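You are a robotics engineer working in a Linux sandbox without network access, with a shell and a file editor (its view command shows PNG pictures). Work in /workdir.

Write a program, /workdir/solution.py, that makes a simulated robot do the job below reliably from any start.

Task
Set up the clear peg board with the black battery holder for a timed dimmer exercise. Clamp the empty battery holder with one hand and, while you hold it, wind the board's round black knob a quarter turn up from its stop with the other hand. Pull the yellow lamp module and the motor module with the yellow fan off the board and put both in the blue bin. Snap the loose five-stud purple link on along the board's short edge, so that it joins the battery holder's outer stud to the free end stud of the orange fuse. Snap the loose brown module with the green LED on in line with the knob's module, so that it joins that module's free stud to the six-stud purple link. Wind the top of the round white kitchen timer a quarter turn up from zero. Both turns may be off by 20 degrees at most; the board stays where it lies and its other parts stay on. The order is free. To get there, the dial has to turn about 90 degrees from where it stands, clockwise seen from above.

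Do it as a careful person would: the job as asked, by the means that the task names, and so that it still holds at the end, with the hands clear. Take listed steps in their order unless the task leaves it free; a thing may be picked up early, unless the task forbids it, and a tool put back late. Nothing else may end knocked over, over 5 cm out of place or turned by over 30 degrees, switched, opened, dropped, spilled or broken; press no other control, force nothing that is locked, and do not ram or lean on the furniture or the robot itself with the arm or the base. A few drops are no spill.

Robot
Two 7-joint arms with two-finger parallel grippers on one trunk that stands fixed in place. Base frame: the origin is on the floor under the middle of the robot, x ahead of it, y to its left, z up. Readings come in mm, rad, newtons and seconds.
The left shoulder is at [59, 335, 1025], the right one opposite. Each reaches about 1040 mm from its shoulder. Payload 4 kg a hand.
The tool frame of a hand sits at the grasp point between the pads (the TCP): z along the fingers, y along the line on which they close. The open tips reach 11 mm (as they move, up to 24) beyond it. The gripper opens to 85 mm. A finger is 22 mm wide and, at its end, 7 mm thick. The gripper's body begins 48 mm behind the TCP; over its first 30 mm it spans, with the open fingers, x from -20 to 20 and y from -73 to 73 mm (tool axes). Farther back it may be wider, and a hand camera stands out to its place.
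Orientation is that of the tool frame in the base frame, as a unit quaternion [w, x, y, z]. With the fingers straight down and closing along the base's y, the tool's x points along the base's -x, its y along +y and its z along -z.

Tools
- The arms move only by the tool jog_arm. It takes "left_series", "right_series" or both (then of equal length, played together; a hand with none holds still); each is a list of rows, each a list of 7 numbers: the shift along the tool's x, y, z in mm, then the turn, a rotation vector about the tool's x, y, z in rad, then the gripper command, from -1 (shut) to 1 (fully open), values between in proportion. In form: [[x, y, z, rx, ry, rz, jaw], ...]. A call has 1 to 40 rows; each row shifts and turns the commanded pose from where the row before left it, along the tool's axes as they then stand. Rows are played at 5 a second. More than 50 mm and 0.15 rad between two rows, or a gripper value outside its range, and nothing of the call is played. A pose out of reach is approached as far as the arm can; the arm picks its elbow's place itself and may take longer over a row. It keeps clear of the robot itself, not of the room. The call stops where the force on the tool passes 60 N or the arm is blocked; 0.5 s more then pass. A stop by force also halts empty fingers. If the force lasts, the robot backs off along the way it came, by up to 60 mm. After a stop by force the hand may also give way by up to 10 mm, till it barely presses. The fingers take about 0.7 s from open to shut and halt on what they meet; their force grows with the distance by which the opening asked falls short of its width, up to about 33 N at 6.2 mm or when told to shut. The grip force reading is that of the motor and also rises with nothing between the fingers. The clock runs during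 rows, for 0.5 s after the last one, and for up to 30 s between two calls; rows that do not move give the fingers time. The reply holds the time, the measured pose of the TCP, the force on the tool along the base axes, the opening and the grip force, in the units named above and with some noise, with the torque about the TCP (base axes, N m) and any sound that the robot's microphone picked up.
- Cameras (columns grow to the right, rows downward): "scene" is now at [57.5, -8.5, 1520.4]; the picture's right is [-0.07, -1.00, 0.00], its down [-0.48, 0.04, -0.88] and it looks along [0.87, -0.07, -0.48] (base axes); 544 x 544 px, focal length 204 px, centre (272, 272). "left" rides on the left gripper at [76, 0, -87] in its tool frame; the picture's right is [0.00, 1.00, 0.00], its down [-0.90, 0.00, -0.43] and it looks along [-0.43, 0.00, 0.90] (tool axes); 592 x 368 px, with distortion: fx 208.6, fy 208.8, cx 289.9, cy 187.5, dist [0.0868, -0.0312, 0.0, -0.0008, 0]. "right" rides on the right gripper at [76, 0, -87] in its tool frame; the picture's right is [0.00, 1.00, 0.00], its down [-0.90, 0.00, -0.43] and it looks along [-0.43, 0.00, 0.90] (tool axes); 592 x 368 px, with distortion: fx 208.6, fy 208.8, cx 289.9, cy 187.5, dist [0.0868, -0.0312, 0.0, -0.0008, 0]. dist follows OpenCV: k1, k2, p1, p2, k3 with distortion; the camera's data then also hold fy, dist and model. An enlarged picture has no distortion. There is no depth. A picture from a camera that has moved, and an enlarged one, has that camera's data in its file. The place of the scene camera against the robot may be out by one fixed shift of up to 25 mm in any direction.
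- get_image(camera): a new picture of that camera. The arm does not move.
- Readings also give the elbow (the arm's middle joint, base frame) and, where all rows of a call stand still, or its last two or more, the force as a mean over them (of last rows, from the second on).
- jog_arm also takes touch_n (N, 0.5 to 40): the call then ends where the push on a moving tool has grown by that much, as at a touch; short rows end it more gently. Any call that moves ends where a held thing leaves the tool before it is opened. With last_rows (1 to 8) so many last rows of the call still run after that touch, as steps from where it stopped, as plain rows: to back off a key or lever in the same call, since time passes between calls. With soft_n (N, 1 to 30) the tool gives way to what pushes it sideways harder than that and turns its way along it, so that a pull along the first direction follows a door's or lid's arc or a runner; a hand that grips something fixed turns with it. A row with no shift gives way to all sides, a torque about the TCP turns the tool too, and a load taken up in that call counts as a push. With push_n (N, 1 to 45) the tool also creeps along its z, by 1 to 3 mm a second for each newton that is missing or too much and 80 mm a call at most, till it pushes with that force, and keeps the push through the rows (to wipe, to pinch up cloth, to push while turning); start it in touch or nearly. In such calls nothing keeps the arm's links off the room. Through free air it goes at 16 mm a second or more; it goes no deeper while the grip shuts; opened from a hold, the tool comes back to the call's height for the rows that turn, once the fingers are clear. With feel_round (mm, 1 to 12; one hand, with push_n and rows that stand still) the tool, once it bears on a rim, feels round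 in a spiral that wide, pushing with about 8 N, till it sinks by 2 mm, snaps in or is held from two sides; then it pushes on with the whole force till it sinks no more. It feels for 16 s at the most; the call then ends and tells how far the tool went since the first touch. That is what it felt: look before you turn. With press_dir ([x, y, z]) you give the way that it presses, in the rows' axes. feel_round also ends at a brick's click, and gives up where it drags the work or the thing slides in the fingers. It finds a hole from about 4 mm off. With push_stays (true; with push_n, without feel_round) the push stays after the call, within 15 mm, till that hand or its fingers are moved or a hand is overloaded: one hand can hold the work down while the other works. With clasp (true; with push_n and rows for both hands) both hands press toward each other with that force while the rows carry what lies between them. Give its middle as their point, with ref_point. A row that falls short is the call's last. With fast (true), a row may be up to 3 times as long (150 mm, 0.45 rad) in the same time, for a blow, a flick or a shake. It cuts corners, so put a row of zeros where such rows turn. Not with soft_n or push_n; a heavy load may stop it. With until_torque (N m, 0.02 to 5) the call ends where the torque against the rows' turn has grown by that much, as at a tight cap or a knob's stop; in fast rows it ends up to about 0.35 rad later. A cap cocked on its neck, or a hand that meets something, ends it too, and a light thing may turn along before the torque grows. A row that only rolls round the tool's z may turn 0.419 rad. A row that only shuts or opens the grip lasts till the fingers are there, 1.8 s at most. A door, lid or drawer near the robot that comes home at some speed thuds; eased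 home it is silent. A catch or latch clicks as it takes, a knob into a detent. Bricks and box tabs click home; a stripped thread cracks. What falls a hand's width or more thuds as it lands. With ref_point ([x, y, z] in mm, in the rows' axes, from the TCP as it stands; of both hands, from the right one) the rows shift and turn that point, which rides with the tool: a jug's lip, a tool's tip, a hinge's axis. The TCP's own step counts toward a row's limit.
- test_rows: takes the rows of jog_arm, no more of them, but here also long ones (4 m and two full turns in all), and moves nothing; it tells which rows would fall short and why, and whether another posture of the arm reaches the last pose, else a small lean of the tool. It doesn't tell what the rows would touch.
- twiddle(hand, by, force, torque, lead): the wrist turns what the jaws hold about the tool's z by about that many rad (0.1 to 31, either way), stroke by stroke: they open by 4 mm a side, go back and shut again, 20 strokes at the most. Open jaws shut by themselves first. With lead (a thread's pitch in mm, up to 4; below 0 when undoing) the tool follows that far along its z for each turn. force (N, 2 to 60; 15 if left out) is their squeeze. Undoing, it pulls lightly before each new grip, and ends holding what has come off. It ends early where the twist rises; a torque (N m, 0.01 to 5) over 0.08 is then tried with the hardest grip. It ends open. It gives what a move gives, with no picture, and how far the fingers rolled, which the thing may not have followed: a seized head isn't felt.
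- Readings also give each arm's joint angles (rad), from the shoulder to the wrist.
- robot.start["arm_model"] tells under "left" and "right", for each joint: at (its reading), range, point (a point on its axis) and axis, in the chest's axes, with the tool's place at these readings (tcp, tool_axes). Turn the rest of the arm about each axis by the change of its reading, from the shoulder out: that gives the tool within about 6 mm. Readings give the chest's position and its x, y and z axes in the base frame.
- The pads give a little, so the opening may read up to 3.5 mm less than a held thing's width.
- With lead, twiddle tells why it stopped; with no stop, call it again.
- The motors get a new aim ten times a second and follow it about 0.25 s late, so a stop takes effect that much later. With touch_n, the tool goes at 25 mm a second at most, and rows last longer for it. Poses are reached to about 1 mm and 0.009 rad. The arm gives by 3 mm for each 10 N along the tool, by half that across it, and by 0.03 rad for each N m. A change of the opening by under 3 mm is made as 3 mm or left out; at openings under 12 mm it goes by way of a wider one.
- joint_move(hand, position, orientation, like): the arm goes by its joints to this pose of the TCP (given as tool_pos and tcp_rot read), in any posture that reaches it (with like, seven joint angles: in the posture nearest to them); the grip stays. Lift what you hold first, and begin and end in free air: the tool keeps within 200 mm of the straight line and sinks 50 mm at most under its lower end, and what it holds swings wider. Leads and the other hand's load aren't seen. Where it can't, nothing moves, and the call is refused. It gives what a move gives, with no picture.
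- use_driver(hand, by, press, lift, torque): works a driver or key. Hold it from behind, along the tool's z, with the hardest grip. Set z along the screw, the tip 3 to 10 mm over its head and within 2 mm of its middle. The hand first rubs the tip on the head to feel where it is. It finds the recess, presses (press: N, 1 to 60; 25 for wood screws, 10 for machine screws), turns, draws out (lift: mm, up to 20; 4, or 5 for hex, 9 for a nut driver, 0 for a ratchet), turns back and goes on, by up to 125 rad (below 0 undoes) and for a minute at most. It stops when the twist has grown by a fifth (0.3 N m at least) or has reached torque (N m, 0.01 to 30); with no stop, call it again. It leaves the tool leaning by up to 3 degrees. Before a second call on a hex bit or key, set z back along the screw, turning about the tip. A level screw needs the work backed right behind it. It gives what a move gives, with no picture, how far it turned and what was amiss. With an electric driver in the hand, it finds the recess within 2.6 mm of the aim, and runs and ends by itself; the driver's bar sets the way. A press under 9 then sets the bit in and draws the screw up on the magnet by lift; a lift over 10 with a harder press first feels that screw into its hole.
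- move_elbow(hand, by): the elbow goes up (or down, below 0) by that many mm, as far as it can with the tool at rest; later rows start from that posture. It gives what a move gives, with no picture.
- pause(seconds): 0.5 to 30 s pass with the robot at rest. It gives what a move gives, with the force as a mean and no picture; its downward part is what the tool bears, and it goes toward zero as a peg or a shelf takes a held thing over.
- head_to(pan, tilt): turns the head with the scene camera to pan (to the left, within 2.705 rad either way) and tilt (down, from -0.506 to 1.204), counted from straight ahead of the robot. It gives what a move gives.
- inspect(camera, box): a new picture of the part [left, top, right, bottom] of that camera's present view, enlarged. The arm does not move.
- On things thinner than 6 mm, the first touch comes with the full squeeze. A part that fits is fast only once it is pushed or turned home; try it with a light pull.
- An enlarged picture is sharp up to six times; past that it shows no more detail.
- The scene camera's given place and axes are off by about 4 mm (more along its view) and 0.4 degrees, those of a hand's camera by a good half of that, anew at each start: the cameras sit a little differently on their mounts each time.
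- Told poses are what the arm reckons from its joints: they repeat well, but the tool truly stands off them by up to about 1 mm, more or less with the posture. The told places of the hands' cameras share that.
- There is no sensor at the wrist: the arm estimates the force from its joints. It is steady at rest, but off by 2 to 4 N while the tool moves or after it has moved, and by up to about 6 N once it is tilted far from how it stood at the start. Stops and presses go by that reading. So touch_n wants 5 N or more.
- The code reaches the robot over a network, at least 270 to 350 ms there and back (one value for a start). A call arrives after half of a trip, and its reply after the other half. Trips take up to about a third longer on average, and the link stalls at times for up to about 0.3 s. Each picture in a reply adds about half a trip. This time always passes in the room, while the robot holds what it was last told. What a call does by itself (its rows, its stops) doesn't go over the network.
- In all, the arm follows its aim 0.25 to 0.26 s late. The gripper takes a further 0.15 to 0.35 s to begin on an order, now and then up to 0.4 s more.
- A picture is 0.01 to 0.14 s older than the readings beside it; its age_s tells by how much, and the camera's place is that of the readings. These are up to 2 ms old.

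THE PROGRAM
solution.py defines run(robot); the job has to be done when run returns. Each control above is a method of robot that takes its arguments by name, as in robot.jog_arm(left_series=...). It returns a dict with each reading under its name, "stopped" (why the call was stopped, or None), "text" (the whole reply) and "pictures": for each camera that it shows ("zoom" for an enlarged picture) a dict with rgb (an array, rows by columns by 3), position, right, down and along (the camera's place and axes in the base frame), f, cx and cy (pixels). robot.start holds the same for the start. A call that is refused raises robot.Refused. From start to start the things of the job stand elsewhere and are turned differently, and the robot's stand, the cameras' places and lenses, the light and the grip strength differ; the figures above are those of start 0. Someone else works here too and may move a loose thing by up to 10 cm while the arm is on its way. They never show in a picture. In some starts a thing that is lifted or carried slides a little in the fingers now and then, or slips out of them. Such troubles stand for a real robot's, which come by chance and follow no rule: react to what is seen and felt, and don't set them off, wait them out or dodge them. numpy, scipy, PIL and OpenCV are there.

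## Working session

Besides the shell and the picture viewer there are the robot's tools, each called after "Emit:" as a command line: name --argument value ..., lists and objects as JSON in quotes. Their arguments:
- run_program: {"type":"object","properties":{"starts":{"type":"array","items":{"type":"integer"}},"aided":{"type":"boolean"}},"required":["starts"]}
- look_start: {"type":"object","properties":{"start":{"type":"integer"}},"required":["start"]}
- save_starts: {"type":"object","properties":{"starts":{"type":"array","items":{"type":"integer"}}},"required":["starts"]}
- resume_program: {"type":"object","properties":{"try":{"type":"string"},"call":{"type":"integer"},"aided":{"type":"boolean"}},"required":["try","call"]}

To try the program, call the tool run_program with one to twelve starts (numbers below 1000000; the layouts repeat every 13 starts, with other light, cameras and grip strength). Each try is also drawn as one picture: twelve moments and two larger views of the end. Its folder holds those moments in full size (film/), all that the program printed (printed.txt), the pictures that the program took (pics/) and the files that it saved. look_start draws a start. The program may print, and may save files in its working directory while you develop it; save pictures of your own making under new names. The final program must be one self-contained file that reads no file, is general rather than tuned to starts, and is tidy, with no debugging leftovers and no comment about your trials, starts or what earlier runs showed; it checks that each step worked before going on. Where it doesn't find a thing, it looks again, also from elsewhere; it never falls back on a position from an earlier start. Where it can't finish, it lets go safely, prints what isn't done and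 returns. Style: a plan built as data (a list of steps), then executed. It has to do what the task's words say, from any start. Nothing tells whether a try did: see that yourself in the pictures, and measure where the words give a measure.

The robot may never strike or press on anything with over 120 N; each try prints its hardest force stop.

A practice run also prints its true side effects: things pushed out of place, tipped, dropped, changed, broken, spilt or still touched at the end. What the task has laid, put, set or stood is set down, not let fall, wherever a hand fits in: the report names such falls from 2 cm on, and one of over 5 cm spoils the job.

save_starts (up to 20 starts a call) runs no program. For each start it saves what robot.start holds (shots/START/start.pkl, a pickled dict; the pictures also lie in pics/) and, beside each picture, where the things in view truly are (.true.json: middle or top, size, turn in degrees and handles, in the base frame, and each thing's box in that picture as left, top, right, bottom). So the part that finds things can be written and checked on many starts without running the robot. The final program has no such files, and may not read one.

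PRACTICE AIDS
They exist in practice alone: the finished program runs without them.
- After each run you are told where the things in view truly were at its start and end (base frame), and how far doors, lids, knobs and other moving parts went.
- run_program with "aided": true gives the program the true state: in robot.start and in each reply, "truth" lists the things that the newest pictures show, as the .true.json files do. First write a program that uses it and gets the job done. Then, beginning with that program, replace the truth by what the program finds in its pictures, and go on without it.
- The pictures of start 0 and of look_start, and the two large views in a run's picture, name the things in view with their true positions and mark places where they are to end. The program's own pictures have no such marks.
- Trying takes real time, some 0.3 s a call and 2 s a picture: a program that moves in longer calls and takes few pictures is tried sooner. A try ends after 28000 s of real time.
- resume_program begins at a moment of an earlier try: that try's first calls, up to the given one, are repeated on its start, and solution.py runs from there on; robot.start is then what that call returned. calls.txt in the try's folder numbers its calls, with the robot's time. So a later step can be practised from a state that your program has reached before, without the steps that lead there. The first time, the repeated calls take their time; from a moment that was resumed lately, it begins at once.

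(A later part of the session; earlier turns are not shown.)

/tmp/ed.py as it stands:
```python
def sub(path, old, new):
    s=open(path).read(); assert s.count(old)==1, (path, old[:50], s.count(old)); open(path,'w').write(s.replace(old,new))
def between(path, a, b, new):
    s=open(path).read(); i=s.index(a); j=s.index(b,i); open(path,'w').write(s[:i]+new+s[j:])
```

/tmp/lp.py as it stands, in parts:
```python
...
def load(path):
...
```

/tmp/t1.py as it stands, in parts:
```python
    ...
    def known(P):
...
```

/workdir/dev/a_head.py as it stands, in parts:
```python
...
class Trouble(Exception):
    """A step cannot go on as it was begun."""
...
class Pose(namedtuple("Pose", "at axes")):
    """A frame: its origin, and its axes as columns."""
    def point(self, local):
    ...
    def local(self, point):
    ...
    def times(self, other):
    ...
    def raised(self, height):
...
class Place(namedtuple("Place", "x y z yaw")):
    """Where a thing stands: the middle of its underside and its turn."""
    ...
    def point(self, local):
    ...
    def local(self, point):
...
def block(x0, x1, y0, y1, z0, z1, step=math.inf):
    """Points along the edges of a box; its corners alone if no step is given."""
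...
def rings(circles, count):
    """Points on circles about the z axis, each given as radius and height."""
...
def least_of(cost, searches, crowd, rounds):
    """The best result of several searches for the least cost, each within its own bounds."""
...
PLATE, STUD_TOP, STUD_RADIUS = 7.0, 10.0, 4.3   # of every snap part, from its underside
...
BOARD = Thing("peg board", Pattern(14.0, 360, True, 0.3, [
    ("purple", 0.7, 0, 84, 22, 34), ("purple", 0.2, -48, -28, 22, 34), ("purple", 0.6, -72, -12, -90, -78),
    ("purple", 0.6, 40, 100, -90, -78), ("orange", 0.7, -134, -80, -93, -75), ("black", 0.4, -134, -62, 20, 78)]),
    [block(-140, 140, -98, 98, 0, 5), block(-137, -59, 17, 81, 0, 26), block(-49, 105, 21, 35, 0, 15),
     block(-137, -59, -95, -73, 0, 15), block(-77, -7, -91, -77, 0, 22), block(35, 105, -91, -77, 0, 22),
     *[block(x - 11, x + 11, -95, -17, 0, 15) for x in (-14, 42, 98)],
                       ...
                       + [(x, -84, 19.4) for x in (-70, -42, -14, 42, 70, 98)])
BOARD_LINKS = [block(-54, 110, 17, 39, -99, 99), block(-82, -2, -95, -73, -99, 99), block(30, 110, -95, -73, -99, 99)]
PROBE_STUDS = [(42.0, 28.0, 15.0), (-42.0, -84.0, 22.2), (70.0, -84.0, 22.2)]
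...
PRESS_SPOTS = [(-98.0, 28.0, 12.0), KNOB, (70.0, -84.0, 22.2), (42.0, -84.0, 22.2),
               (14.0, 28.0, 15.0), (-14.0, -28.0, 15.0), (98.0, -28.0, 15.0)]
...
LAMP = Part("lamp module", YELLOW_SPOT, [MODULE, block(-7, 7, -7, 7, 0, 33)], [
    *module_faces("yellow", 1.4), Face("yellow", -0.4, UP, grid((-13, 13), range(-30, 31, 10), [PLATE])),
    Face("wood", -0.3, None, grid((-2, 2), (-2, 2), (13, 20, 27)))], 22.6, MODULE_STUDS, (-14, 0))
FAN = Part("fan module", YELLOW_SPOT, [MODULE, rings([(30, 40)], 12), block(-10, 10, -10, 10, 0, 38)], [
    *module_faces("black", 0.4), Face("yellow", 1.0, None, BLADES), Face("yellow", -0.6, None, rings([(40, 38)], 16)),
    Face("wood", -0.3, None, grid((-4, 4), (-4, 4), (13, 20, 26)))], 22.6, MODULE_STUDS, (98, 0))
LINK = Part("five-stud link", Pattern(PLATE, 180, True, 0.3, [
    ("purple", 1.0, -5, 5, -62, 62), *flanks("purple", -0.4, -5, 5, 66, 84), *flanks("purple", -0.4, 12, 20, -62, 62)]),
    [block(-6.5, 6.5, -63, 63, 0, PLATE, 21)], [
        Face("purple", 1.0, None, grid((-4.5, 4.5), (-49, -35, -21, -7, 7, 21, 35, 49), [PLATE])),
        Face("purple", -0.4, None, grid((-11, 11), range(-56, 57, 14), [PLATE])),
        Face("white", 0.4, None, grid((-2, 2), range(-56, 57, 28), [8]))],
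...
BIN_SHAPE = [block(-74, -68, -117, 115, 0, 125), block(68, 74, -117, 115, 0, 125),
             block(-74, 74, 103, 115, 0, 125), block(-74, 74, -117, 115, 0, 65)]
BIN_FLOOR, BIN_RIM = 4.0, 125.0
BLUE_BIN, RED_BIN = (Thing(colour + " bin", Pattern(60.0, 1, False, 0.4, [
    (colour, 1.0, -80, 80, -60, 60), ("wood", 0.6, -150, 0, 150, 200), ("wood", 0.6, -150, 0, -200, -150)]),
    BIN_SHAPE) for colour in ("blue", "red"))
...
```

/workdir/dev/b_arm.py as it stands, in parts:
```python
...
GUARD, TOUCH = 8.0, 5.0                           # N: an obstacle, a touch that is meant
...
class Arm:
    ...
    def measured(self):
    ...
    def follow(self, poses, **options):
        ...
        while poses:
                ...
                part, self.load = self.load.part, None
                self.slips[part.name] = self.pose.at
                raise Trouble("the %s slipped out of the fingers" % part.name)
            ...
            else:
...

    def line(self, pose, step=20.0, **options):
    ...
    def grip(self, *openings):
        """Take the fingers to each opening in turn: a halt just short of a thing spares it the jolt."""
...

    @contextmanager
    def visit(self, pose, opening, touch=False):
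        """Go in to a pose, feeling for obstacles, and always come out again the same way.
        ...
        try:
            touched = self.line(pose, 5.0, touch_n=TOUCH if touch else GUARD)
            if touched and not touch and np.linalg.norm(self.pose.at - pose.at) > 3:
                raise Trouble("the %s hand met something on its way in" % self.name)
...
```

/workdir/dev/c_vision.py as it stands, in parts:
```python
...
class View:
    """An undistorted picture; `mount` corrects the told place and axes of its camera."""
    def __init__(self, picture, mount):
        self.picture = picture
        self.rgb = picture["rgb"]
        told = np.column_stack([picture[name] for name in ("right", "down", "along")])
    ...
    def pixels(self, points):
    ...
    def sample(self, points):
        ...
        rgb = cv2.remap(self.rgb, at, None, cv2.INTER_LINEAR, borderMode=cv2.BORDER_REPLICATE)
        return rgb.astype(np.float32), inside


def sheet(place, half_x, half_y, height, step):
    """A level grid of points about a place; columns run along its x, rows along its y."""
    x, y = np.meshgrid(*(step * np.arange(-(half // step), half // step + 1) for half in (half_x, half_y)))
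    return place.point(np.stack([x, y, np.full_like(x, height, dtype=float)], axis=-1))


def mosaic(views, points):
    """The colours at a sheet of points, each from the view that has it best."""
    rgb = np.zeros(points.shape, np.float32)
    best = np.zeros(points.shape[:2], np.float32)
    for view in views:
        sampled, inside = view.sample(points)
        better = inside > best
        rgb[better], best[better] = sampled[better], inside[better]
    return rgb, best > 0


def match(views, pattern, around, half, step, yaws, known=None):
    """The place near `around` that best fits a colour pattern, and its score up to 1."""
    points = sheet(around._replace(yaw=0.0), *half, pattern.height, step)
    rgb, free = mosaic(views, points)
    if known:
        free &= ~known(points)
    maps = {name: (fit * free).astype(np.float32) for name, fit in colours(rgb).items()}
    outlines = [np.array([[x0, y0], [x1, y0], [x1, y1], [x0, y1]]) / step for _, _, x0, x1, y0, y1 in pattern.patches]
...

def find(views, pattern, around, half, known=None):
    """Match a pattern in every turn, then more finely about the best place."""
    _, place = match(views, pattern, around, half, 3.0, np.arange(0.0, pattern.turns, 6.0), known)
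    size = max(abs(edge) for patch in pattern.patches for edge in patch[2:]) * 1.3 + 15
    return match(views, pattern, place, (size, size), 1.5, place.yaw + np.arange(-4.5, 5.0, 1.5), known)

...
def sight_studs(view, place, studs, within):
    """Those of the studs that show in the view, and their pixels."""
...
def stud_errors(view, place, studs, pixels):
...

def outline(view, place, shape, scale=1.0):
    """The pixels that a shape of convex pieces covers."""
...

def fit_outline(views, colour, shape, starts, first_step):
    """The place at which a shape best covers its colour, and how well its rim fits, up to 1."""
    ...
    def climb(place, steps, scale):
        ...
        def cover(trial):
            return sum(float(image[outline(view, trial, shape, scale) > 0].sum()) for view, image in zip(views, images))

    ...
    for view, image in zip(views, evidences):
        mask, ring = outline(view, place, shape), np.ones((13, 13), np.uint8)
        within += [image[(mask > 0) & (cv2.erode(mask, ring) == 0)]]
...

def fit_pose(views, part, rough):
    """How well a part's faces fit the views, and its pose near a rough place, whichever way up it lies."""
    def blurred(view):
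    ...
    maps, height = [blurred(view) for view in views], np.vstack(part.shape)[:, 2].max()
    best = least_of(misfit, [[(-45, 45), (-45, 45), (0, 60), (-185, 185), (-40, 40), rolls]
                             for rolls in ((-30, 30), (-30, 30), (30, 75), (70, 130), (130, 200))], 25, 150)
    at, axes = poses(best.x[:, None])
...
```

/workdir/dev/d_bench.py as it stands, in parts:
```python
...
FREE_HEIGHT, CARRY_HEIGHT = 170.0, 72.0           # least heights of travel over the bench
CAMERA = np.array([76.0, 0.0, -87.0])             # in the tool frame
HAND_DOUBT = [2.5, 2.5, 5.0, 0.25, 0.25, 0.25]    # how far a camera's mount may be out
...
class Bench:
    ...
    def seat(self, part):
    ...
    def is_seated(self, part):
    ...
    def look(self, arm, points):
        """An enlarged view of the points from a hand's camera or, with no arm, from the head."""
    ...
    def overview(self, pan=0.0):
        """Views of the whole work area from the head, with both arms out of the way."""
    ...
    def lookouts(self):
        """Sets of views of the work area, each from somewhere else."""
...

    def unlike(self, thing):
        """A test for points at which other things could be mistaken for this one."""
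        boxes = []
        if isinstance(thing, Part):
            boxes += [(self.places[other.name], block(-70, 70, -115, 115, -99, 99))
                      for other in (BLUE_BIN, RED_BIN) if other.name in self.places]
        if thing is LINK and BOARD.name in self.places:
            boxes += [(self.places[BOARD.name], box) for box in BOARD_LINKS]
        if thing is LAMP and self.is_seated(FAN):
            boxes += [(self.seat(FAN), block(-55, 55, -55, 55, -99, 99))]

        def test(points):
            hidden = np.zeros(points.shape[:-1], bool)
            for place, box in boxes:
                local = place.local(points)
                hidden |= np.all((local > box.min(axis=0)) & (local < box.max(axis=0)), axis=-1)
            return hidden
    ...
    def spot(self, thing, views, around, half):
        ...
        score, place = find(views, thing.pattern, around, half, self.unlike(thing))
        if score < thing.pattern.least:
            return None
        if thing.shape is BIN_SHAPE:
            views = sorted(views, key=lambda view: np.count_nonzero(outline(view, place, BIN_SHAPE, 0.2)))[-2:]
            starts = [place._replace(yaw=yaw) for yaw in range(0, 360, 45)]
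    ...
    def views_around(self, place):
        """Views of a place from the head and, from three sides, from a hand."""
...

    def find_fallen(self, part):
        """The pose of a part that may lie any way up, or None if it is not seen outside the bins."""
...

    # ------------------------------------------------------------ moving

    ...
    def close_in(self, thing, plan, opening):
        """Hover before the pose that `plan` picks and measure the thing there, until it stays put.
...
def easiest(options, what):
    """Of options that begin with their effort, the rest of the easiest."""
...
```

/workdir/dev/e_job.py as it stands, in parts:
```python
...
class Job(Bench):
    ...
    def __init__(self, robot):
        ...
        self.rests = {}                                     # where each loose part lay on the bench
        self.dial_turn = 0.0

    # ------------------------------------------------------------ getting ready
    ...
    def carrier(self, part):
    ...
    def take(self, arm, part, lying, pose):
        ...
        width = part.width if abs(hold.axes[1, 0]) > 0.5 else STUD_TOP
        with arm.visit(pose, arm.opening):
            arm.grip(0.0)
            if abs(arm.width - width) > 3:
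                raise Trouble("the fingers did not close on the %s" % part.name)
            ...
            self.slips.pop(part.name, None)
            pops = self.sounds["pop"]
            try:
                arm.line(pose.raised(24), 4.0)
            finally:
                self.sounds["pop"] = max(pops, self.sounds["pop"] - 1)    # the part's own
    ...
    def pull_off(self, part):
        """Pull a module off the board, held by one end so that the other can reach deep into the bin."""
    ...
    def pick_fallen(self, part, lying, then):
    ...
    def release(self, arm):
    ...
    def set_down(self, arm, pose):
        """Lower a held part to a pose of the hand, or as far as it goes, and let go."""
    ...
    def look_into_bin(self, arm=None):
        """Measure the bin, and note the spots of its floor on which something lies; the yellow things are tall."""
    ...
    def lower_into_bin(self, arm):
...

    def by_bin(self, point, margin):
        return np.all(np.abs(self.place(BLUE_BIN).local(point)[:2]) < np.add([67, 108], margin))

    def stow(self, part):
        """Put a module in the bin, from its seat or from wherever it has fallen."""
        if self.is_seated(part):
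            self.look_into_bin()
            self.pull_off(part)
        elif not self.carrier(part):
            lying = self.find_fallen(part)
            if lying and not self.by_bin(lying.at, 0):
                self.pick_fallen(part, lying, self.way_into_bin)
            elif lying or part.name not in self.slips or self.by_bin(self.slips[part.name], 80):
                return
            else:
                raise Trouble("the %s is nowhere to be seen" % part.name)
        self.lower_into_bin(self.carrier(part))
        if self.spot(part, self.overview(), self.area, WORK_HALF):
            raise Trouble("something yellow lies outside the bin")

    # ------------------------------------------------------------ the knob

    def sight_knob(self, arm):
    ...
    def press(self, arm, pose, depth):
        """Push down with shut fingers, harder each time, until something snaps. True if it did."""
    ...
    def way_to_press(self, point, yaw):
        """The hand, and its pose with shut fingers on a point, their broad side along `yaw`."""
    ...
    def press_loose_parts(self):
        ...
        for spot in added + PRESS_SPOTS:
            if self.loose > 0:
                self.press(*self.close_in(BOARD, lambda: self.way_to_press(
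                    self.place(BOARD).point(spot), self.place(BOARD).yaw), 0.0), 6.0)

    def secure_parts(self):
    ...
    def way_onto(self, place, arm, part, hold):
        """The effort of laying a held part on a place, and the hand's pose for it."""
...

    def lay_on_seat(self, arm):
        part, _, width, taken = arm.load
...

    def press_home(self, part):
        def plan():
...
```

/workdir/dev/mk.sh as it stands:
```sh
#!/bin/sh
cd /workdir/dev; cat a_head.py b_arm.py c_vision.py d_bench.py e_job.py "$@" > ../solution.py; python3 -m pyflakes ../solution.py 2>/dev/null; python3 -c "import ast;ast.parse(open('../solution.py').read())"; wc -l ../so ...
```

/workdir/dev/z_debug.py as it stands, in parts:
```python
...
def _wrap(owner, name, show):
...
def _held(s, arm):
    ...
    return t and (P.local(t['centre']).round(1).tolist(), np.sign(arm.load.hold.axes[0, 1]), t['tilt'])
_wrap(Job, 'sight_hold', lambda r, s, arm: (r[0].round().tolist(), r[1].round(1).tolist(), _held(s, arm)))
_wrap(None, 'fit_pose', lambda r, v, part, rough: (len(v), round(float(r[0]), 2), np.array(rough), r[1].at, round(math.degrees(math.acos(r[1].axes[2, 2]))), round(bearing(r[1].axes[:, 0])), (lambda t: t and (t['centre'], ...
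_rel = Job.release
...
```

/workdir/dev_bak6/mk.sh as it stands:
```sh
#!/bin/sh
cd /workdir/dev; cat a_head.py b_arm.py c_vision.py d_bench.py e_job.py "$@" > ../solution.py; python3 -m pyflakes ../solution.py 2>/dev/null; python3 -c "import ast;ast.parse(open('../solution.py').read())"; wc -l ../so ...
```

```bash
cd /workdir/dev; cat > /tmp/e2.py <<'EOF'
exec(open('/tmp/ed.py').read())
A,B,C,D,E,Z=['/workdir/dev/%s.py'%n for n in ('a_head','b_arm','c_vision','d_bench','e_job','z_debug')]
# --- painting over known things
sub(A,"BOARD_LINKS = [block(-54, 110, 17, 39, -99, 99), block(-82, -2, -95, -73, -99, 99), block(30, 110, -95, -73, -99, 99)]",
      "BOARD_LINKS = [block(-54, 110, 17, 39, 5, 15), block(-82, -2, -95, -73, 12, 22), block(30, 110, -95, -73, 12, 22)]")
sub(C,"""        self.picture = picture
        self.rgb""","""        self.picture, self.mount = picture, mount
        self.rgb""")
sub(C,"""        return rgb.astype(np.float32), inside

""","""        return rgb.astype(np.float32), inside

    def outline(self, place, shape, scale=1.0):
        \"\"\"The pixels that a shape of convex pieces covers.\"\"\"
        mask = np.zeros([int(size * scale) for size in self.rgb.shape[:2]], np.uint8)
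        for piece in shape:
            corners = (self.pixels(place.point(piece)) + 0.5) * scale - 0.5
            hull = cv2.convexHull(np.rint(np.clip(corners, -5e3, 5e3) * 16).astype(np.int32))
            cv2.fillConvexPoly(mask, hull, 1, shift=4)
        return mask

    def without(self, things):
        \"\"\"The view with some things, each a place and a shape, painted over in a blue that no part has.\"\"\"
        rgb = self.rgb.copy()
        for place, shape in things:
            rgb[self.outline(place, shape) > 0] = 0, 0, 255
        return View(dict(self.picture, rgb=rgb), self.mount)

""")
between(C,"def outline(view, place","def fit_outline","")
sub(C,"image[outline(view, trial, shape, scale) > 0]","image[view.outline(trial, shape, scale) > 0]")
sub(C,"mask, ring = outline(view, place, shape),","mask, ring = view.outline(place, shape),")
sub(C,"def match(views, pattern, around, half, step, yaws, known=None):","def match(views, pattern, around, half, step, yaws):")
sub(C,"""    rgb, free = mosaic(views, points)
    if known:
        free &= ~known(points)
    maps = {name: (fit * free)""","""    rgb, seen = mosaic(views, points)
    maps = {name: (fit * seen)""")
sub(C,"def find(views, pattern, around, half, known=None):","def find(views, pattern, around, half):")
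sub(C,"pattern.turns, 6.0), known)","pattern.turns, 6.0))")
sub(C,"np.arange(-4.5, 5.0, 1.5), known)","np.arange(-4.5, 5.0, 1.5))")
sub(C,'''def fit_pose(views, part, rough):
    """How well a part's faces fit the views, and its pose near a rough place, whichever way up it lies."""''',
'''def fit_pose(views, part, rough, any_way_up):
    """How well a part's faces fit the views, and its pose near a rough place, tilted as it may be."""''')
sub(C,"""    best = least_of(misfit, [[(-45, 45), (-45, 45), (0, 60), (-185, 185), (-40, 40), rolls]
                             for rolls in ((-30, 30), (-30, 30), (30, 75), (70, 130), (130, 200))], 25, 150)""",
"""    rolls = [(-25, 25)] * 3 + ([(20, 75), (70, 130), (70, 130), (130, 200)] if any_way_up else [(-50, 50)])
    best = least_of(misfit, [[(-45, 45), (-45, 45), (0, 60), (-185, 185), (-40, 40), roll] for roll in rolls], 25, 150)""")
between(D,"    def unlike(self, thing):","        if score < thing.pattern.least:",'''    def unlike(self, thing):
        """The known things that could be mistaken for this one, each as a place and a shape."""
        things = []
        if isinstance(thing, Part):
            things += [(self.places[other.name], [block(-78, 78, -120, 120, 0, BIN_RIM)])
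                       for other in (BLUE_BIN, RED_BIN) if other.name in self.places]
        if thing is LINK and BOARD.name in self.places:
            things += [(self.places[BOARD.name], BOARD_LINKS)]
        if thing is LAMP and self.is_seated(FAN):
            things += [(self.seat(FAN), [rings([(40, 25), (40, 45)], 12)])]
        return things

    def spot(self, thing, views, around, half):
        """The rough place of a thing in some views, or None."""
        score, place = find([view.without(self.unlike(thing)) for view in views], thing.pattern, around, half)
''')
sub(D,"np.count_nonzero(outline(view, place, BIN_SHAPE, 0.2))","np.count_nonzero(view.outline(place, BIN_SHAPE, 0.2))")
between(D,"    def find_fallen(self, part):","    # ------------------------------------------------------------ moving",'''    def find_fallen(self, part, around, any_way_up):
        """The pose of a part that fell near a place, or None if it is not seen outside the bins."""
        for views in self.lookouts():
            rough = self.spot(part, views, around._replace(z=self.area.z), FALL_HALF)
            if rough:
                views = [view.without(self.unlike(part)) for view in self.views_around(rough)]
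                score, pose = fit_pose(views, part, rough, any_way_up)
                if score > 0.42:
                    return pose
        return None

''')
sub(D,"CAMERA = np","FALL_HALF = (260.0, 260.0)                        # how far a part that falls may bounce\nCAMERA = np")
sub(B,"self.slips[part.name] = self.pose.at","self.slips[part.name] = Place(*self.pose.at, 0.0)")
# --- a touch counts when it repeats
sub(B,'''    @contextmanager
    def visit(''','''    def feel(self, pose, force):
        """Go to a pose. True if something is in the way: a touch counts when it repeats, for the reading jumps."""
        back, last = self.pose.at - pose.at, np.full(3, math.inf)
        for _ in range(5):
            if not self.line(pose, 5.0, touch_n=force) or np.linalg.norm(self.pose.at - pose.at) < 3:
                return False
            if np.linalg.norm(self.pose.at - last) < 3:
                break
            last = self.pose.at
            self.line(Pose(last + 5 * back / np.linalg.norm(back), self.pose.axes))
        return True

    @contextmanager
    def visit(''')
sub(B,"""            touched = self.line(pose, 5.0, touch_n=TOUCH if touch else GUARD)
            if touched and not touch and np.linalg.norm(self.pose.at - pose.at) > 3:""","""            touched = self.feel(pose, TOUCH if touch else GUARD)
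            if touched and not touch:""")
# --- own pop
sub(E,"""        with arm.visit(pose, arm.opening):
            arm.grip(0.0)
            if abs(arm.width - width) > 3:""","""        pops = self.sounds["pop"]
        with arm.visit(pose, arm.opening):
            arm.grip(0.0)
            if abs(arm.width - width) > 3:""")
sub(E,"""            pops = self.sounds["pop"]
            try:
                arm.line(pose.raised(24)""","""            try:
                arm.line(pose.raised(24)""")
between(E,"    def by_bin(self","    # ------------------------------------------------------------ the knob",'''    def by_bin(self, point, margin):
        return np.all(np.abs(self.place(BLUE_BIN).local(point[:3])[:2]) < np.add([67, 108], margin))

    def stow(self, part):
        """Put a module in the bin, from its seat or from wherever it has fallen."""
        if self.is_seated(part):
            self.look_into_bin()
            self.pull_off(part)
        elif not self.carrier(part):
            lost = self.slips.get(part.name, self.place(BLUE_BIN))
            lying = self.find_fallen(part, lost, True)
            if lying and not self.by_bin(lying.at, 0):
                self.pick_fallen(part, lying, self.way_into_bin)
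            elif lying or self.by_bin(lost, 80):
                return
            else:
                raise Trouble("the %s is nowhere to be seen" % part.name)
        self.lower_into_bin(self.carrier(part))
        if self.spot(part, self.overview(), self.place(BLUE_BIN), FALL_HALF):
            raise Trouble("something yellow lies outside the bin")

''')
sub(E,"""            if self.loose > 0:
                self.press(*self.close_in(BOARD, lambda: self.way_to_press(
                    self.place(BOARD).point(spot), self.place(BOARD).yaw), 0.0), 6.0)
""","""            if self.loose > 0 and self.vain_presses < 2 * len(PRESS_SPOTS):     # the board creeps under each
                snapped = self.press(*self.close_in(BOARD, lambda: self.way_to_press(
                    self.place(BOARD).point(spot), self.place(BOARD).yaw), 0.0), 6.0)
                self.vain_presses = 0 if snapped else self.vain_presses + 1
""")
sub(E,"        self.dial_turn = 0.0\n","        self.vain_presses = 0\n        self.dial_turn = 0.0\n")
between(E,"    def lay_on_seat(self","    def press_home",'''    def off_hold(self, arm):
        """How far the camera sees a held part's studs from where they should be: it may have slid."""
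        part, lying = arm.load.part, arm.measured.times(arm.load.hold)
        view = self.look(arm, lying.point(block(-25, 25, -70, 70, 0, PLATE)))
        errors = stud_errors(view, lying, *sight_studs(view, lying, part.studs, 10.0))
        agree = len(errors) >= min(len(part.studs), 4) and np.ptp(errors, axis=0).max() < 3
        return np.append(errors.mean(axis=0), 0.0) if agree else np.zeros(3)

    def lay_on_seat(self, arm):
        part, hold, width, taken = arm.load
        _, pose = self.close_in(BOARD, lambda: (arm, *easiest(
            [self.way_onto(self.seat(part), arm, part, hold)], "place of the " + part.name)), 0.0)
        pose = Pose(pose.at - self.off_hold(arm), pose.axes)
        with arm.visit(pose.raised(7), width + 9, touch=True) as touched:
            if not touched:
                arm.pose = arm.measured
                arm.line(pose.raised(-2), 3.0, touch_n=TOUCH)
                self.places[part.name] = self.seat(part)
                self.release(arm)
        if arm.load:
            self.set_down(arm, taken)
            raise Trouble("the %s met something above its studs" % part.name)

    def lay_flat(self, part):
        """Take a part that lies askew back to where it lay on the bench."""
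        lying = self.find_fallen(part, self.slips.get(part.name) or self.place(part), False)
        if not lying:
            raise Trouble("the %s is nowhere to be seen" % part.name)
        way_back = partial(self.way_onto, self.rests[part.name])
        arm = self.pick_fallen(part, lying, way_back)
        self.set_down(arm, way_back(arm, part, arm.load.hold)[1])

''')
sub(Z,"_wrap(Job, 'sight_hold', lambda r, s, arm: (r[0].round().tolist(), r[1].round(1).tolist(), _held(s, arm)))","_wrap(Job, 'off_hold', lambda r, s, arm: (r, _held(s, arm)))")
sub(Z,"lambda r, v, part, rough:","lambda r, v, part, rough, up:")
EOF
python3 /tmp/e2.py; ./mk.sh z_debug.py
sed -i 's/find(V\[:1\],part.pattern,Place(\*s\[.point.\]\[:2\],s\[.level.\],0),(250,250),b.unlike(part))/find([V[0].without(b.unlike(part))],part.pattern,Place(*s["point"][:2],s["level"],0),(250,250))/; s/fit_pose(V,part,rough if sc0>part.pattern.least else Place(\*c\[:2\],s\[.level.\],0))/fit_pose([v.without(b.unlike(part)) for v in V],part,rough if sc0>part.pattern.least and np.hypot(*(rough.pose.at-c)[:2])<50 else Place(*c[:2],s["level"],0),part is LAMP or part is FAN)/' /tmp/q10.py; python3 /tmp/q10.py
```

```text
1710 ../solution.py
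053_start0/ lamp 4 rough 0.51 [-16. -18.] fit 0.79 err [ 1.3 -0.9 -1.6] tilt 9 12 yaw 0 3s
053_start0/ fan  4 rough 0.45 [40.  5.] fit 0.85 err [-0.3 -0.4 -0.1] tilt 80 83 yaw 3 4s
053_start10 lamp 4 rough 0.50 [-12.  17.] fit 0.47 err [ 0.2 -1.2 -1.9] tilt 18 15 yaw -1 4s
053_start10 fan  4 rough 0.54 [14. 73.] fit 0.85 err [ 0.6 -0.6 -0.5] tilt 67 71 yaw 1 4s
053_start12 lamp 4 rough 0.47 [-25.   3.] fit 0.53 err [ 0.6 -0.1 -1.7] tilt 5 5 yaw 0 3s
053_start12 fan  3 rough 0.76 [-30.   6.] fit 0.42 err [ 3.   9.1 -0.4] tilt 143 77 yaw -49 7s
053_start2/ lamp 4 rough 0.39 [-25.  17.] fit 0.81 err [-0.4  2.  -1.6] tilt 2 0 yaw -1 3s
053_start2/ fan  4 rough 0.40 [-30.  11.] fit 0.81 err [-2.4  0.3 -1.2] tilt 173 180 yaw 1 4s
053_start3/ lamp 4 rough 0.43 [-32.   7.] fit 0.73 err [-1.3 -1.  -0.7] tilt 2 0 yaw 0 3s
053_start3/ fan  5 rough 0.70 [29.  2.] fit 0.85 err [-0.1 -0.2 -0.7] tilt 19 18 yaw -1 5s
053_start5/ lamp 4 rough 0.49 [-22. -22.] fit 0.52 err [ 0.7 -0.8  0.5] tilt 5 0 yaw -1 4s
053_start5/ fan  5 rough 0.69 [20.  2.] fit 1.06 err [ 0.6  0.1 -0.3] tilt 14 13 yaw 0 5s
053_start7/ lamp 4 rough 0.34 [ -8. -18.] fit 0.86 err [-0.7 -0.8 -0.6] tilt 20 18 yaw -1 3s
053_start7/ fan  5 rough 0.54 [ 54. 102.] fit 0.80 err [ 0.1 -1.8  0.3] tilt 79 77 yaw -2 5s
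053_start9/ lamp 5 rough 0.45 [-11.   5.] fit 0.52 err [ 0.3  0.4 -0.5] tilt 16 16 yaw 1 4s
053_start9/ fan  4 rough 0.46 [ -4. 114.] fit 0.78 err [0.  0.8 0.2] tilt 85 86 yaw 9 5s
054_start1/ five 4 rough 0.81 [-2. -1.] fit 1.10 err [-0.9  0.2 -1.4] tilt 17 155 yaw 0 1s
054_start1/ LED  4 rough 0.00 [-12.  46.] fit 0.19 err [ 6.  -2.   4.6] tilt 53 159 yaw -28 2s
054_start10 five 4 rough 0.65 [6. 3.] fit 1.10 err [ 1.1 -0.2 -3.5] tilt 0 0 yaw 0 1s
054_start10 LED  4 rough 0.62 [6. 1.] fit 0.69 err [ 1.4 -0.8 -2.4] tilt 7 0 yaw 0 2s
054_start11 five 4 rough 0.68 [-1. -2.] fit 1.24 err [ 0.8 -0.2 -2.2] tilt 5 9 yaw 0 1s
054_start11 LED  4 rough 0.82 [9. 2.] fit 0.83 err [-0.8  0.8  0.2] tilt 23 21 yaw -1 2s
054_start4/ five 4 rough 0.57 [-2.  1.] fit 1.20 err [-1.6 -0.5 -1.3] tilt 3 3 yaw 0 1s
054_start4/ LED  4 rough 0.74 [ 6. -0.] fit 0.89 err [-1.4  0.4 -0.6] tilt 13 13 yaw 1 2s
054_start6/ five 4 rough 0.66 [-4. -1.] fit 1.16 err [-0.8 -0.7 -1.3] tilt 7 11 yaw 0 1s
054_start6/ LED  4 rough 0.00 [50. 65.] fit 0.18 err [4.4 0.3 3.1] tilt 50 166 yaw -2 2s
054_start8/ five 4 rough 0.61 [9. 3.] fit 1.21 err [ 0.7  0.4 -1.9] tilt 3 0 yaw 0 1s
054_start8/ LED  4 rough 0.74 [10.  2.] fit 0.64 err [-0.6 -0.  -0.4] tilt 9 0 yaw 0 1s
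```

Emit:
run_program --starts '[8,6,3571,2000,2001,2002]'

```text
start 8: the program ran to its end; ended at 541 s after 221 calls; force stops 0; side effects: none; picture: runs/057_start8/film.png
truly, at the start (base frame, mm): battery holder middle [573.0, 273.0, 915.0], turned -93.0 degrees; dimmer knob middle [462.0, 138.0, 924.0], turned to 0.0 degrees (shut 0.0, open 270.0); lamp module middle [521.0, 191.0, 928.0], turned -93.0 degrees; spares bin middle [911.0, 1.0, 962.0], turned -67.0 degrees; fan motor middle [515.0, 79.0, 929.0], turned -93.0 degrees; practice board middle [520.0, 177.0, 904.0], turned -93.0 degrees; dial middle [644.0, -70.0, 948.0], turned to 0.0 degrees (shut 0.0, open 355.0); fan middle [515.0, 79.0, 950.0], turned to -0.0 degrees (shut 0.0, open 360.0); fan key middle [459.0, 82.0, 920.0], slid to -0.0 (shut 0.0, open 3.0); green led module middle [520.0, -92.0, 906.0], turned 0.0 degrees; push key module middle [459.0, 82.0, 911.0], turned -93.0 degrees; medium link middle [433.0, 111.0, 917.0], turned -93.0 degrees; dimmer module middle [462.0, 138.0, 911.0], turned -93.0 degrees; medium link middle [438.0, 223.0, 917.0], turned -93.0 degrees; fuse module middle [441.0, 279.0, 910.0], turned -93.0 degrees; lamp switch module middle [465.0, 194.0, 910.0], turned -93.0 degrees
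truly, at the end (base frame, mm): battery holder middle [574.0, 272.0, 915.0], turned -93.0 degrees; dimmer knob middle [463.0, 138.0, 924.0], turned to 0.0 degrees (shut 0.0, open 270.0); lamp module middle [829.0, -17.0, 913.0], turned 81.0 degrees; spares bin middle [911.0, 1.0, 962.0], turned -67.0 degrees; fan motor middle [877.0, -40.0, 921.0], turned 61.0 degrees; practice board middle [521.0, 177.0, 904.0], turned -93.0 degrees; dial middle [645.0, -67.0, 948.0], turned to 92.1 degrees (shut 0.0, open 355.0); fuse module middle [442.0, 279.0, 910.0], turned -93.0 degrees; magnifying glass middle [498.0, 630.0, 909.0], turned -80.0 degrees; five-stud link middle [499.0, 304.0, 917.0], turned 88.0 degrees; medium link middle [439.0, 223.0, 917.0], turned -93.0 degrees; battery middle [570.0, -334.0, 911.0], turned -4.0 degrees; lamp switch module middle [466.0, 194.0, 910.0], turned -93.0 degrees; microfibre cloth middle [554.0, -666.0, 903.0], its own corners [[383.0, -502.0, 903.0], [392.0, -826.0, 904.0], [715.0, -823.0, 903.0], [706.0, -500.0, 905.0]], 100% lying open; battery middle [586.0, -296.0, 911.0], turned 2.0 degrees; battery tray middle [578.0, -277.0, 910.0], turned 0.0 degrees
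truly, parts that move: dimmer knob turns from 0 (shut) to 270 (open) degrees: 0 at the start, 0 to 0 on the way, 0 at the end; dial turns from 0 (shut) to 355 (open) degrees: 0 at the start, 0 to 93.5 on the way, 92.1 at the end; fan turns from 0 (shut) to 360 (open) degrees: -0 at the start, -42 to 0.5 on the way, -42 at the end; fan key slides from 0 (shut) to 3 (open) mm: -0 at the start, -0 to -0 on the way, -0 at the end; lamp switch slides from 0 (shut) to 6 (open) mm: 0 at the start, 0 to 0 on the way, 0 at the end; back bay spring slides from 0 (shut) to 3 (open) mm: -0 at the start, -0 to -0 on the way, -0 at the end; front bay spring slides from 0 (shut) to 3 (open) mm: -0 at the start, -0 to -0 on the way, -0 at the end; left side bench drawer slides from 0 (shut) to 415 (open) mm: 0 at the start, 0 to 0 on the way, 0 at the end
253 clamp the holder and wind the knob: the right arm fell short
275 clamp the holder and wind the knob: the right arm fell short
298 clamp the holder and wind the knob: the right arm fell short
320 clamp the holder and wind the knob: the right arm fell short
342 clamp the holder and wind the knob: the right arm fell short
365 clamp the holder and wind the knob: the right arm fell short
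540 Not done: clamp the holder and wind the knob
sounds P@135 P@194 S@412 S@460

start 6: the program ran to its end; ended at 481 s after 205 calls; force stops 0; side effects: none; picture: runs/057_start6/film.png
truly, at the start (base frame, mm): battery holder middle [706.0, 118.0, 915.0], turned -90.0 degrees; dimmer knob middle [601.0, -22.0, 924.0], turned to 0.0 degrees (shut 0.0, open 270.0); lamp module middle [657.0, 34.0, 928.0], turned -90.0 degrees; spares bin middle [894.0, -32.0, 962.0], turned -169.0 degrees; fan motor middle [657.0, -78.0, 929.0], turned -90.0 degrees; practice board middle [657.0, 20.0, 904.0], turned -90.0 degrees; dial middle [851.0, -308.0, 948.0], turned to 0.0 degrees (shut 0.0, open 355.0); fuse module middle [573.0, 118.0, 910.0], turned -90.0 degrees; medium link middle [573.0, 62.0, 917.0], turned -90.0 degrees; green led module middle [557.0, -200.0, 906.0], turned 0.0 degrees; medium link middle [573.0, -50.0, 917.0], turned -90.0 degrees; lamp switch module middle [601.0, 34.0, 910.0], turned -90.0 degrees; push key module middle [601.0, -78.0, 911.0], turned -90.0 degrees; fan middle [657.0, -78.0, 950.0], turned to -0.0 degrees (shut 0.0, open 360.0); dimmer module middle [601.0, -22.0, 911.0], turned -90.0 degrees; battery middle [613.0, -328.0, 911.0], turned 0.0 degrees
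truly, at the end (base frame, mm): battery holder middle [708.0, 117.0, 915.0], turned -90.0 degrees; dimmer knob middle [602.0, -22.0, 924.0], turned to 81.6 degrees (shut 0.0, open 270.0); lamp module middle [927.0, 16.0, 920.0], turned 45.0 degrees; spares bin middle [895.0, -32.0, 962.0], turned -169.0 degrees; practice board middle [658.0, 20.0, 904.0], turned -90.0 degrees; dial middle [851.0, -305.0, 948.0], turned to 90.5 degrees (shut 0.0, open 355.0); magnifying glass middle [498.0, 630.0, 909.0], turned -80.0 degrees; battery middle [607.0, -442.0, 911.0], turned -4.0 degrees; microfibre cloth middle [554.0, -666.0, 903.0], its own corners [[383.0, -502.0, 903.0], [392.0, -826.0, 904.0], [715.0, -823.0, 903.0], [706.0, -500.0, 905.0]], 100% lying open; battery middle [623.0, -404.0, 911.0], turned 2.0 degrees; battery tray middle [615.0, -385.0, 910.0], turned 0.0 degrees; battery middle [622.0, -366.0, 911.0], turned 2.0 degrees; battery middle [613.0, -328.0, 911.0], turned 0.0 degrees
truly, parts that move: dimmer knob turns from 0 (shut) to 270 (open) degrees: 0 at the start, 0 to 81.6 on the way, 81.6 at the end; dial turns from 0 (shut) to 355 (open) degrees: 0 at the start, 0 to 92.1 on the way, 90.5 at the end; fan turns from 0 (shut) to 360 (open) degrees: -0 at the start, -0 to 20.6 on the way, 20.6 at the end; lamp switch slides from 0 (shut) to 6 (open) mm: 0 at the start, 0 to 0 on the way, 0 at the end; fan key slides from 0 (shut) to 3 (open) mm: -0 at the start, -0 to -0 on the way, -0 at the end; front bay spring slides from 0 (shut) to 3 (open) mm: -0 at the start, -0 to -0 on the way, -0 at the end; back bay spring slides from 0 (shut) to 3 (open) mm: -0 at the start, -0 to -0 on the way, -0 at the end; left side bench drawer slides from 0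 (shut) to 415 (open) mm: 0 at the start, 0 to 0 on the way, 0 at the end
481 All steps are done.
sounds P@135 P@205 S@342 S@399

start 3571: the program ran to its end; ended at 605 s after 251 calls; force stops 0; side effects: lamp module was let fall 2 cm into its place; picture: runs/057_start3571/film.png
truly, at the start (base frame, mm): battery holder middle [580.0, 251.0, 915.0], turned -90.0 degrees; dimmer knob middle [476.0, 111.0, 924.0], turned to 0.0 degrees (shut 0.0, open 270.0); lamp module middle [532.0, 167.0, 928.0], turned -90.0 degrees; spares bin middle [829.0, -56.0, 962.0], turned 31.0 degrees; fan motor middle [533.0, 55.0, 929.0], turned -90.0 degrees; practice board middle [532.0, 153.0, 904.0], turned -90.0 degrees; dial middle [613.0, -91.0, 948.0], turned to 0.0 degrees (shut 0.0, open 355.0); medium link middle [448.0, 195.0, 917.0], turned -90.0 degrees; green led module middle [520.0, -100.0, 906.0], turned 0.0 degrees; fuse module middle [447.0, 251.0, 910.0], turned -90.0 degrees; medium link middle [448.0, 83.0, 917.0], turned -90.0 degrees; lamp switch module middle [476.0, 167.0, 910.0], turned -90.0 degrees; fan middle [533.0, 55.0, 950.0], turned to -0.0 degrees (shut 0.0, open 360.0); fan key middle [477.0, 55.0, 920.0], slid to -0.0 (shut 0.0, open 3.0); dimmer module middle [476.0, 111.0, 911.0], turned -90.0 degrees; push key module middle [477.0, 55.0, 911.0], turned -90.0 degrees
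truly, at the end (base frame, mm): battery holder middle [580.0, 252.0, 915.0], turned -90.0 degrees; dimmer knob middle [476.0, 111.0, 924.0], turned to 0.0 degrees (shut 0.0, open 270.0); lamp module middle [859.0, -40.0, 920.0], turned 75.0 degrees; spares bin middle [829.0, -56.0, 962.0], turned 31.0 degrees; fan motor middle [873.0, -97.0, 921.0], turned 78.0 degrees; practice board middle [532.0, 154.0, 904.0], turned -90.0 degrees; dial middle [616.0, -93.0, 948.0], turned to 88.9 degrees (shut 0.0, open 355.0); magnifying glass middle [498.0, 630.0, 909.0], turned -80.0 degrees; fuse module middle [447.0, 251.0, 910.0], turned -90.0 degrees; five-stud link middle [503.0, 280.0, 917.0], turned 91.0 degrees; battery middle [570.0, -342.0, 911.0], turned -4.0 degrees; medium link middle [448.0, 195.0, 917.0], turned -90.0 degrees; microfibre cloth middle [554.0, -666.0, 903.0], its own corners [[383.0, -502.0, 903.0], [392.0, -826.0, 904.0], [715.0, -823.0, 903.0], [706.0, -500.0, 905.0]], 100% lying open; battery middle [586.0, -304.0, 911.0], turned 2.0 degrees; battery tray middle [578.0, -285.0, 910.0], turned 0.0 degrees; battery middle [585.0, -266.0, 911.0], turned 2.0 degrees
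truly, parts that move: dimmer knob turns from 0 (shut) to 270 (open) degrees: 0 at the start, 0 to 0 on the way, 0 at the end; dial turns from 0 (shut) to 355 (open) degrees: 0 at the start, 0 to 90.1 on the way, 88.9 at the end; fan turns from 0 (shut) to 360 (open) degrees: -0 at the start, -10.4 to 0.2 on the way, -10.4 at the end; fan key slides from 0 (shut) to 3 (open) mm: -0 at the start, -0 to -0 on the way, -0 at the end; lamp switch slides from 0 (shut) to 6 (open) mm: 0 at the start, 0 to 0 on the way, 0 at the end; back bay spring slides from 0 (shut) to 3 (open) mm: -0 at the start, -0 to -0 on the way, -0 at the end; front bay spring slides from 0 (shut) to 3 (open) mm: -0 at the start, -0 to -0 on the way, -0 at the end; left side bench drawer slides from 0 (shut) to 415 (open) mm: 0 at the start, 0 to 0 on the way, 0 at the end
257 clamp the holder and wind the knob: the right arm fell short
280 clamp the holder and wind the knob: the right arm fell short
303 clamp the holder and wind the knob: the right arm fell short
326 clamp the holder and wind the knob: the right arm fell short
349 clamp the holder and wind the knob: the right arm fell short
372 clamp the holder and wind the knob: the right arm fell short
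605 Not done: clamp the holder and wind the knob
sounds P@135 P@196 S@421 S@474

start 2000: the program ran to its end; ended at 452 s after 200 calls; force stops 0; side effects: none; picture: runs/057_start2000/film.png
truly, at the start (base frame, mm): battery holder middle [590.0, 168.0, 915.0], turned -90.0 degrees; dimmer knob middle [485.0, 28.0, 924.0], turned to 0.0 degrees (shut 0.0, open 270.0); lamp module middle [541.0, 84.0, 928.0], turned -90.0 degrees; spares bin middle [766.0, 292.0, 962.0], turned 6.0 degrees; fan motor middle [541.0, -28.0, 929.0], turned -90.0 degrees; practice board middle [541.0, 70.0, 904.0], turned -90.0 degrees; dial middle [764.0, -139.0, 948.0], turned to 0.0 degrees (shut 0.0, open 355.0); fan middle [541.0, -28.0, 950.0], turned to -0.0 degrees (shut 0.0, open 360.0); medium link middle [457.0, 0.0, 917.0], turned -90.0 degrees; fan key middle [485.0, -28.0, 920.0], slid to -0.0 (shut 0.0, open 3.0); green led module middle [441.0, -150.0, 906.0], turned 0.0 degrees; medium link middle [457.0, 112.0, 917.0], turned -90.0 degrees; fuse module middle [457.0, 168.0, 910.0], turned -90.0 degrees; push key module middle [485.0, -28.0, 911.0], turned -90.0 degrees; dimmer module middle [485.0, 28.0, 911.0], turned -90.0 degrees; lamp switch module middle [485.0, 84.0, 910.0], turned -90.0 degrees
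truly, at the end (base frame, mm): battery holder middle [591.0, 165.0, 915.0], turned -90.0 degrees; dimmer knob middle [486.0, 26.0, 924.0], turned to 91.7 degrees (shut 0.0, open 270.0); lamp module middle [784.0, 261.0, 920.0], turned -84.0 degrees; spares bin middle [766.0, 292.0, 962.0], turned 6.0 degrees; fan motor middle [772.0, 301.0, 921.0], turned 82.0 degrees; practice board middle [542.0, 68.0, 904.0], turned -90.0 degrees; dial middle [765.0, -138.0, 948.0], turned to 89.7 degrees (shut 0.0, open 355.0); battery middle [491.0, -392.0, 911.0], turned -4.0 degrees; battery middle [507.0, -354.0, 911.0], turned 2.0 degrees; battery tray middle [499.0, -335.0, 910.0], turned 0.0 degrees; magnifying glass middle [448.0, 680.0, 909.0], turned -80.0 degrees; battery middle [506.0, -316.0, 911.0], turned 2.0 degrees; microfibre cloth middle [504.0, -616.0, 903.0], its own corners [[333.0, -452.0, 903.0], [342.0, -776.0, 904.0], [665.0, -773.0, 903.0], [656.0, -450.0, 905.0]], 100% lying open; battery middle [497.0, -278.0, 911.0], turned 0.0 degrees; fuse module middle [458.0, 166.0, 910.0], turned -90.0 degrees; five-stud link middle [514.0, 194.0, 917.0], turned 90.0 degrees
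truly, parts that move: dimmer knob turns from 0 (shut) to 270 (open) degrees: 0 at the start, 0 to 91.7 on the way, 91.7 at the end; dial turns from 0 (shut) to 355 (open) degrees: 0 at the start, 0 to 90.9 on the way, 89.7 at the end; fan turns from 0 (shut) to 360 (open) degrees: -0 at the start, -0.1 to 11.6 on the way, 11.6 at the end; fan key slides from 0 (shut) to 3 (open) mm: -0 at the start, -0 to -0 on the way, -0 at the end; lamp switch slides from 0 (shut) to 6 (open) mm: 0 at the start, 0 to 0 on the way, 0 at the end; front bay spring slides from 0 (shut) to 3 (open) mm: -0 at the start, -0 to -0 on the way, -0 at the end; left side bench drawer slides from 0 (shut) to 415 (open) mm: 0 at the start, 0 to 0 on the way, 0 at the end; back bay spring slides from 0 (shut) to 3 (open) mm: -0 at the start, -0 to -0 on the way, -0 at the end
452 All steps are done.
sounds P@126 P@179 S@316 S@367

start 2001: the program ran to its end; ended at 473 s after 210 calls; force stops 0; side effects: none; picture: runs/057_start2001/film.png
truly, at the start (base frame, mm): battery holder middle [605.0, 118.0, 915.0], turned -90.0 degrees; dimmer knob middle [500.0, -22.0, 924.0], turned to 0.0 degrees (shut 0.0, open 270.0); lamp module middle [556.0, 34.0, 928.0], turned -90.0 degrees; spares bin middle [904.0, 152.0, 962.0], turned -39.0 degrees; fan motor middle [556.0, -78.0, 929.0], turned -90.0 degrees; practice board middle [556.0, 20.0, 904.0], turned -90.0 degrees; dial middle [712.0, -218.0, 948.0], turned to 0.0 degrees (shut 0.0, open 355.0); medium link middle [472.0, -50.0, 917.0], turned -90.0 degrees; fan key middle [500.0, -78.0, 920.0], slid to -0.0 (shut 0.0, open 3.0); green led module middle [456.0, -200.0, 906.0], turned 0.0 degrees; fan middle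 [556.0, -78.0, 950.0], turned to -0.0 degrees (shut 0.0, open 360.0); fuse module middle [472.0, 118.0, 910.0], turned -90.0 degrees; push key module middle [500.0, -78.0, 911.0], turned -90.0 degrees; medium link middle [472.0, 62.0, 917.0], turned -90.0 degrees; dimmer module middle [500.0, -22.0, 911.0], turned -90.0 degrees; lamp switch module middle [500.0, 34.0, 910.0], turned -90.0 degrees
truly, at the end (base frame, mm): battery holder middle [604.0, 117.0, 915.0], turned -90.0 degrees; dimmer knob middle [500.0, -23.0, 924.0], turned to 88.2 degrees (shut 0.0, open 270.0); lamp module middle [856.0, 85.0, 919.0], turned 136.0 degrees; spares bin middle [904.0, 152.0, 962.0], turned -39.0 degrees; fan motor middle [892.0, 160.0, 918.0], turned -136.0 degrees; practice board middle [556.0, 19.0, 904.0], turned -90.0 degrees; dial middle [714.0, -219.0, 948.0], turned to 92.0 degrees (shut 0.0, open 355.0); battery middle [506.0, -442.0, 911.0], turned -4.0 degrees; battery middle [522.0, -404.0, 911.0], turned 2.0 degrees; battery tray middle [514.0, -385.0, 910.0], turned 0.0 degrees; battery middle [521.0, -366.0, 911.0], turned 2.0 degrees; magnifying glass middle [498.0, 630.0, 909.0], turned -80.0 degrees; battery middle [512.0, -328.0, 911.0], turned 0.0 degrees; microfibre cloth middle [554.0, -666.0, 903.0], its own corners [[383.0, -502.0, 903.0], [392.0, -826.0, 904.0], [715.0, -823.0, 903.0], [706.0, -500.0, 905.0]], 100% lying open
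truly, parts that move: dimmer knob turns from 0 (shut) to 270 (open) degrees: 0 at the start, 0 to 99.4 on the way, 88.2 at the end; dial turns from 0 (shut) to 355 (open) degrees: 0 at the start, 0 to 93.1 on the way, 92 at the end; fan key slides from 0 (shut) to 3 (open) mm: -0 at the start, -0 to -0 on the way, -0 at the end; fan turns from 0 (shut) to 360 (open) degrees: -0 at the start, -28.6 to -0 on the way, -28.6 at the end; lamp switch slides from 0 (shut) to 6 (open) mm: 0 at the start, 0 to 0 on the way, 0 at the end; back bay spring slides from 0 (shut) to 3 (open) mm: -0 at the start, -0 to -0 on the way, -0 at the end; front bay spring slides from 0 (shut) to 3 (open) mm: -0 at the start, -0 to -0 on the way, -0 at the end; left side bench drawer slides from 0 (shut) to 415 (open) mm: 0 at the start, 0 to 0 on the way, 0 at the end
473 All steps are done.
sounds P@132 P@195 S@342 S@390

start 2002: the program ran to its end; ended at 460 s after 203 calls; force stops 0; side effects: none; picture: runs/057_start2002/film.png
truly, at the start (base frame, mm): battery holder middle [688.0, 168.0, 915.0], turned -90.0 degrees; dimmer knob middle [583.0, 28.0, 924.0], turned to 0.0 degrees (shut 0.0, open 270.0); lamp module middle [639.0, 84.0, 928.0], turned -90.0 degrees; spares bin middle [911.0, 25.0, 962.0], turned -141.0 degrees; fan motor middle [639.0, -28.0, 929.0], turned -90.0 degrees; practice board middle [639.0, 70.0, 904.0], turned -90.0 degrees; dial middle [775.0, -258.0, 948.0], turned to 0.0 degrees (shut 0.0, open 355.0); green led module middle [539.0, -150.0, 906.0], turned 0.0 degrees; medium link middle [555.0, 0.0, 917.0], turned -90.0 degrees; fuse module middle [555.0, 168.0, 910.0], turned -90.0 degrees; medium link middle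 [555.0, 112.0, 917.0], turned -90.0 degrees; battery middle [595.0, -278.0, 911.0], turned 0.0 degrees; push key module middle [583.0, -28.0, 911.0], turned -90.0 degrees; fan middle [639.0, -28.0, 950.0], turned to -0.0 degrees (shut 0.0, open 360.0); battery middle [604.0, -316.0, 911.0], turned 2.0 degrees; dimmer module middle [583.0, 28.0, 911.0], turned -90.0 degrees
truly, at the end (base frame, mm): battery holder middle [690.0, 166.0, 915.0], turned -90.0 degrees; dimmer knob middle [585.0, 27.0, 924.0], turned to 91.8 degrees (shut 0.0, open 270.0); lamp module middle [950.0, 44.0, 920.0], turned 65.0 degrees; spares bin middle [911.0, 25.0, 962.0], turned -141.0 degrees; practice board middle [641.0, 68.0, 904.0], turned -90.0 degrees; dial middle [776.0, -259.0, 948.0], turned to 92.9 degrees (shut 0.0, open 355.0); battery middle [589.0, -392.0, 911.0], turned -4.0 degrees; magnifying glass middle [548.0, 680.0, 909.0], turned -80.0 degrees; battery middle [605.0, -354.0, 911.0], turned 2.0 degrees; battery tray middle [597.0, -335.0, 910.0], turned 0.0 degrees; battery middle [604.0, -316.0, 911.0], turned 2.0 degrees; microfibre cloth middle [604.0, -616.0, 903.0], its own corners [[433.0, -452.0, 903.0], [442.0, -776.0, 904.0], [765.0, -773.0, 903.0], [756.0, -450.0, 905.0]], 100% lying open; battery middle [595.0, -278.0, 911.0], turned 0.0 degrees
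truly, parts that move: dimmer knob turns from 0 (shut) to 270 (open) degrees: 0 at the start, 0 to 91.8 on the way, 91.8 at the end; dial turns from 0 (shut) to 355 (open) degrees: 0 at the start, 0 to 94.1 on the way, 92.9 at the end; fan turns from 0 (shut) to 360 (open) degrees: -0 at the start, -0.1 to 52.5 on the way, 52.5 at the end; lamp switch slides from 0 (shut) to 6 (open) mm: 0 at the start, 0 to 0 on the way, 0 at the end; back bay spring slides from 0 (shut) to 3 (open) mm: -0 at the start, -0 to -0 on the way, -0 at the end; fan key slides from 0 (shut) to 3 (open) mm: -0 at the start, -0 to -0 on the way, -0 at the end; front bay spring slides from 0 (shut) to 3 (open) mm: -0 at the start, -0 to -0 on the way, -0 at the end; left side bench drawer slides from 0 (shut) to 415 (open) mm: 0 at the start, 0 to 0 on the way, 0 at the end
459 All steps are done.
sounds P@129 P@191 S@327 S@375
```

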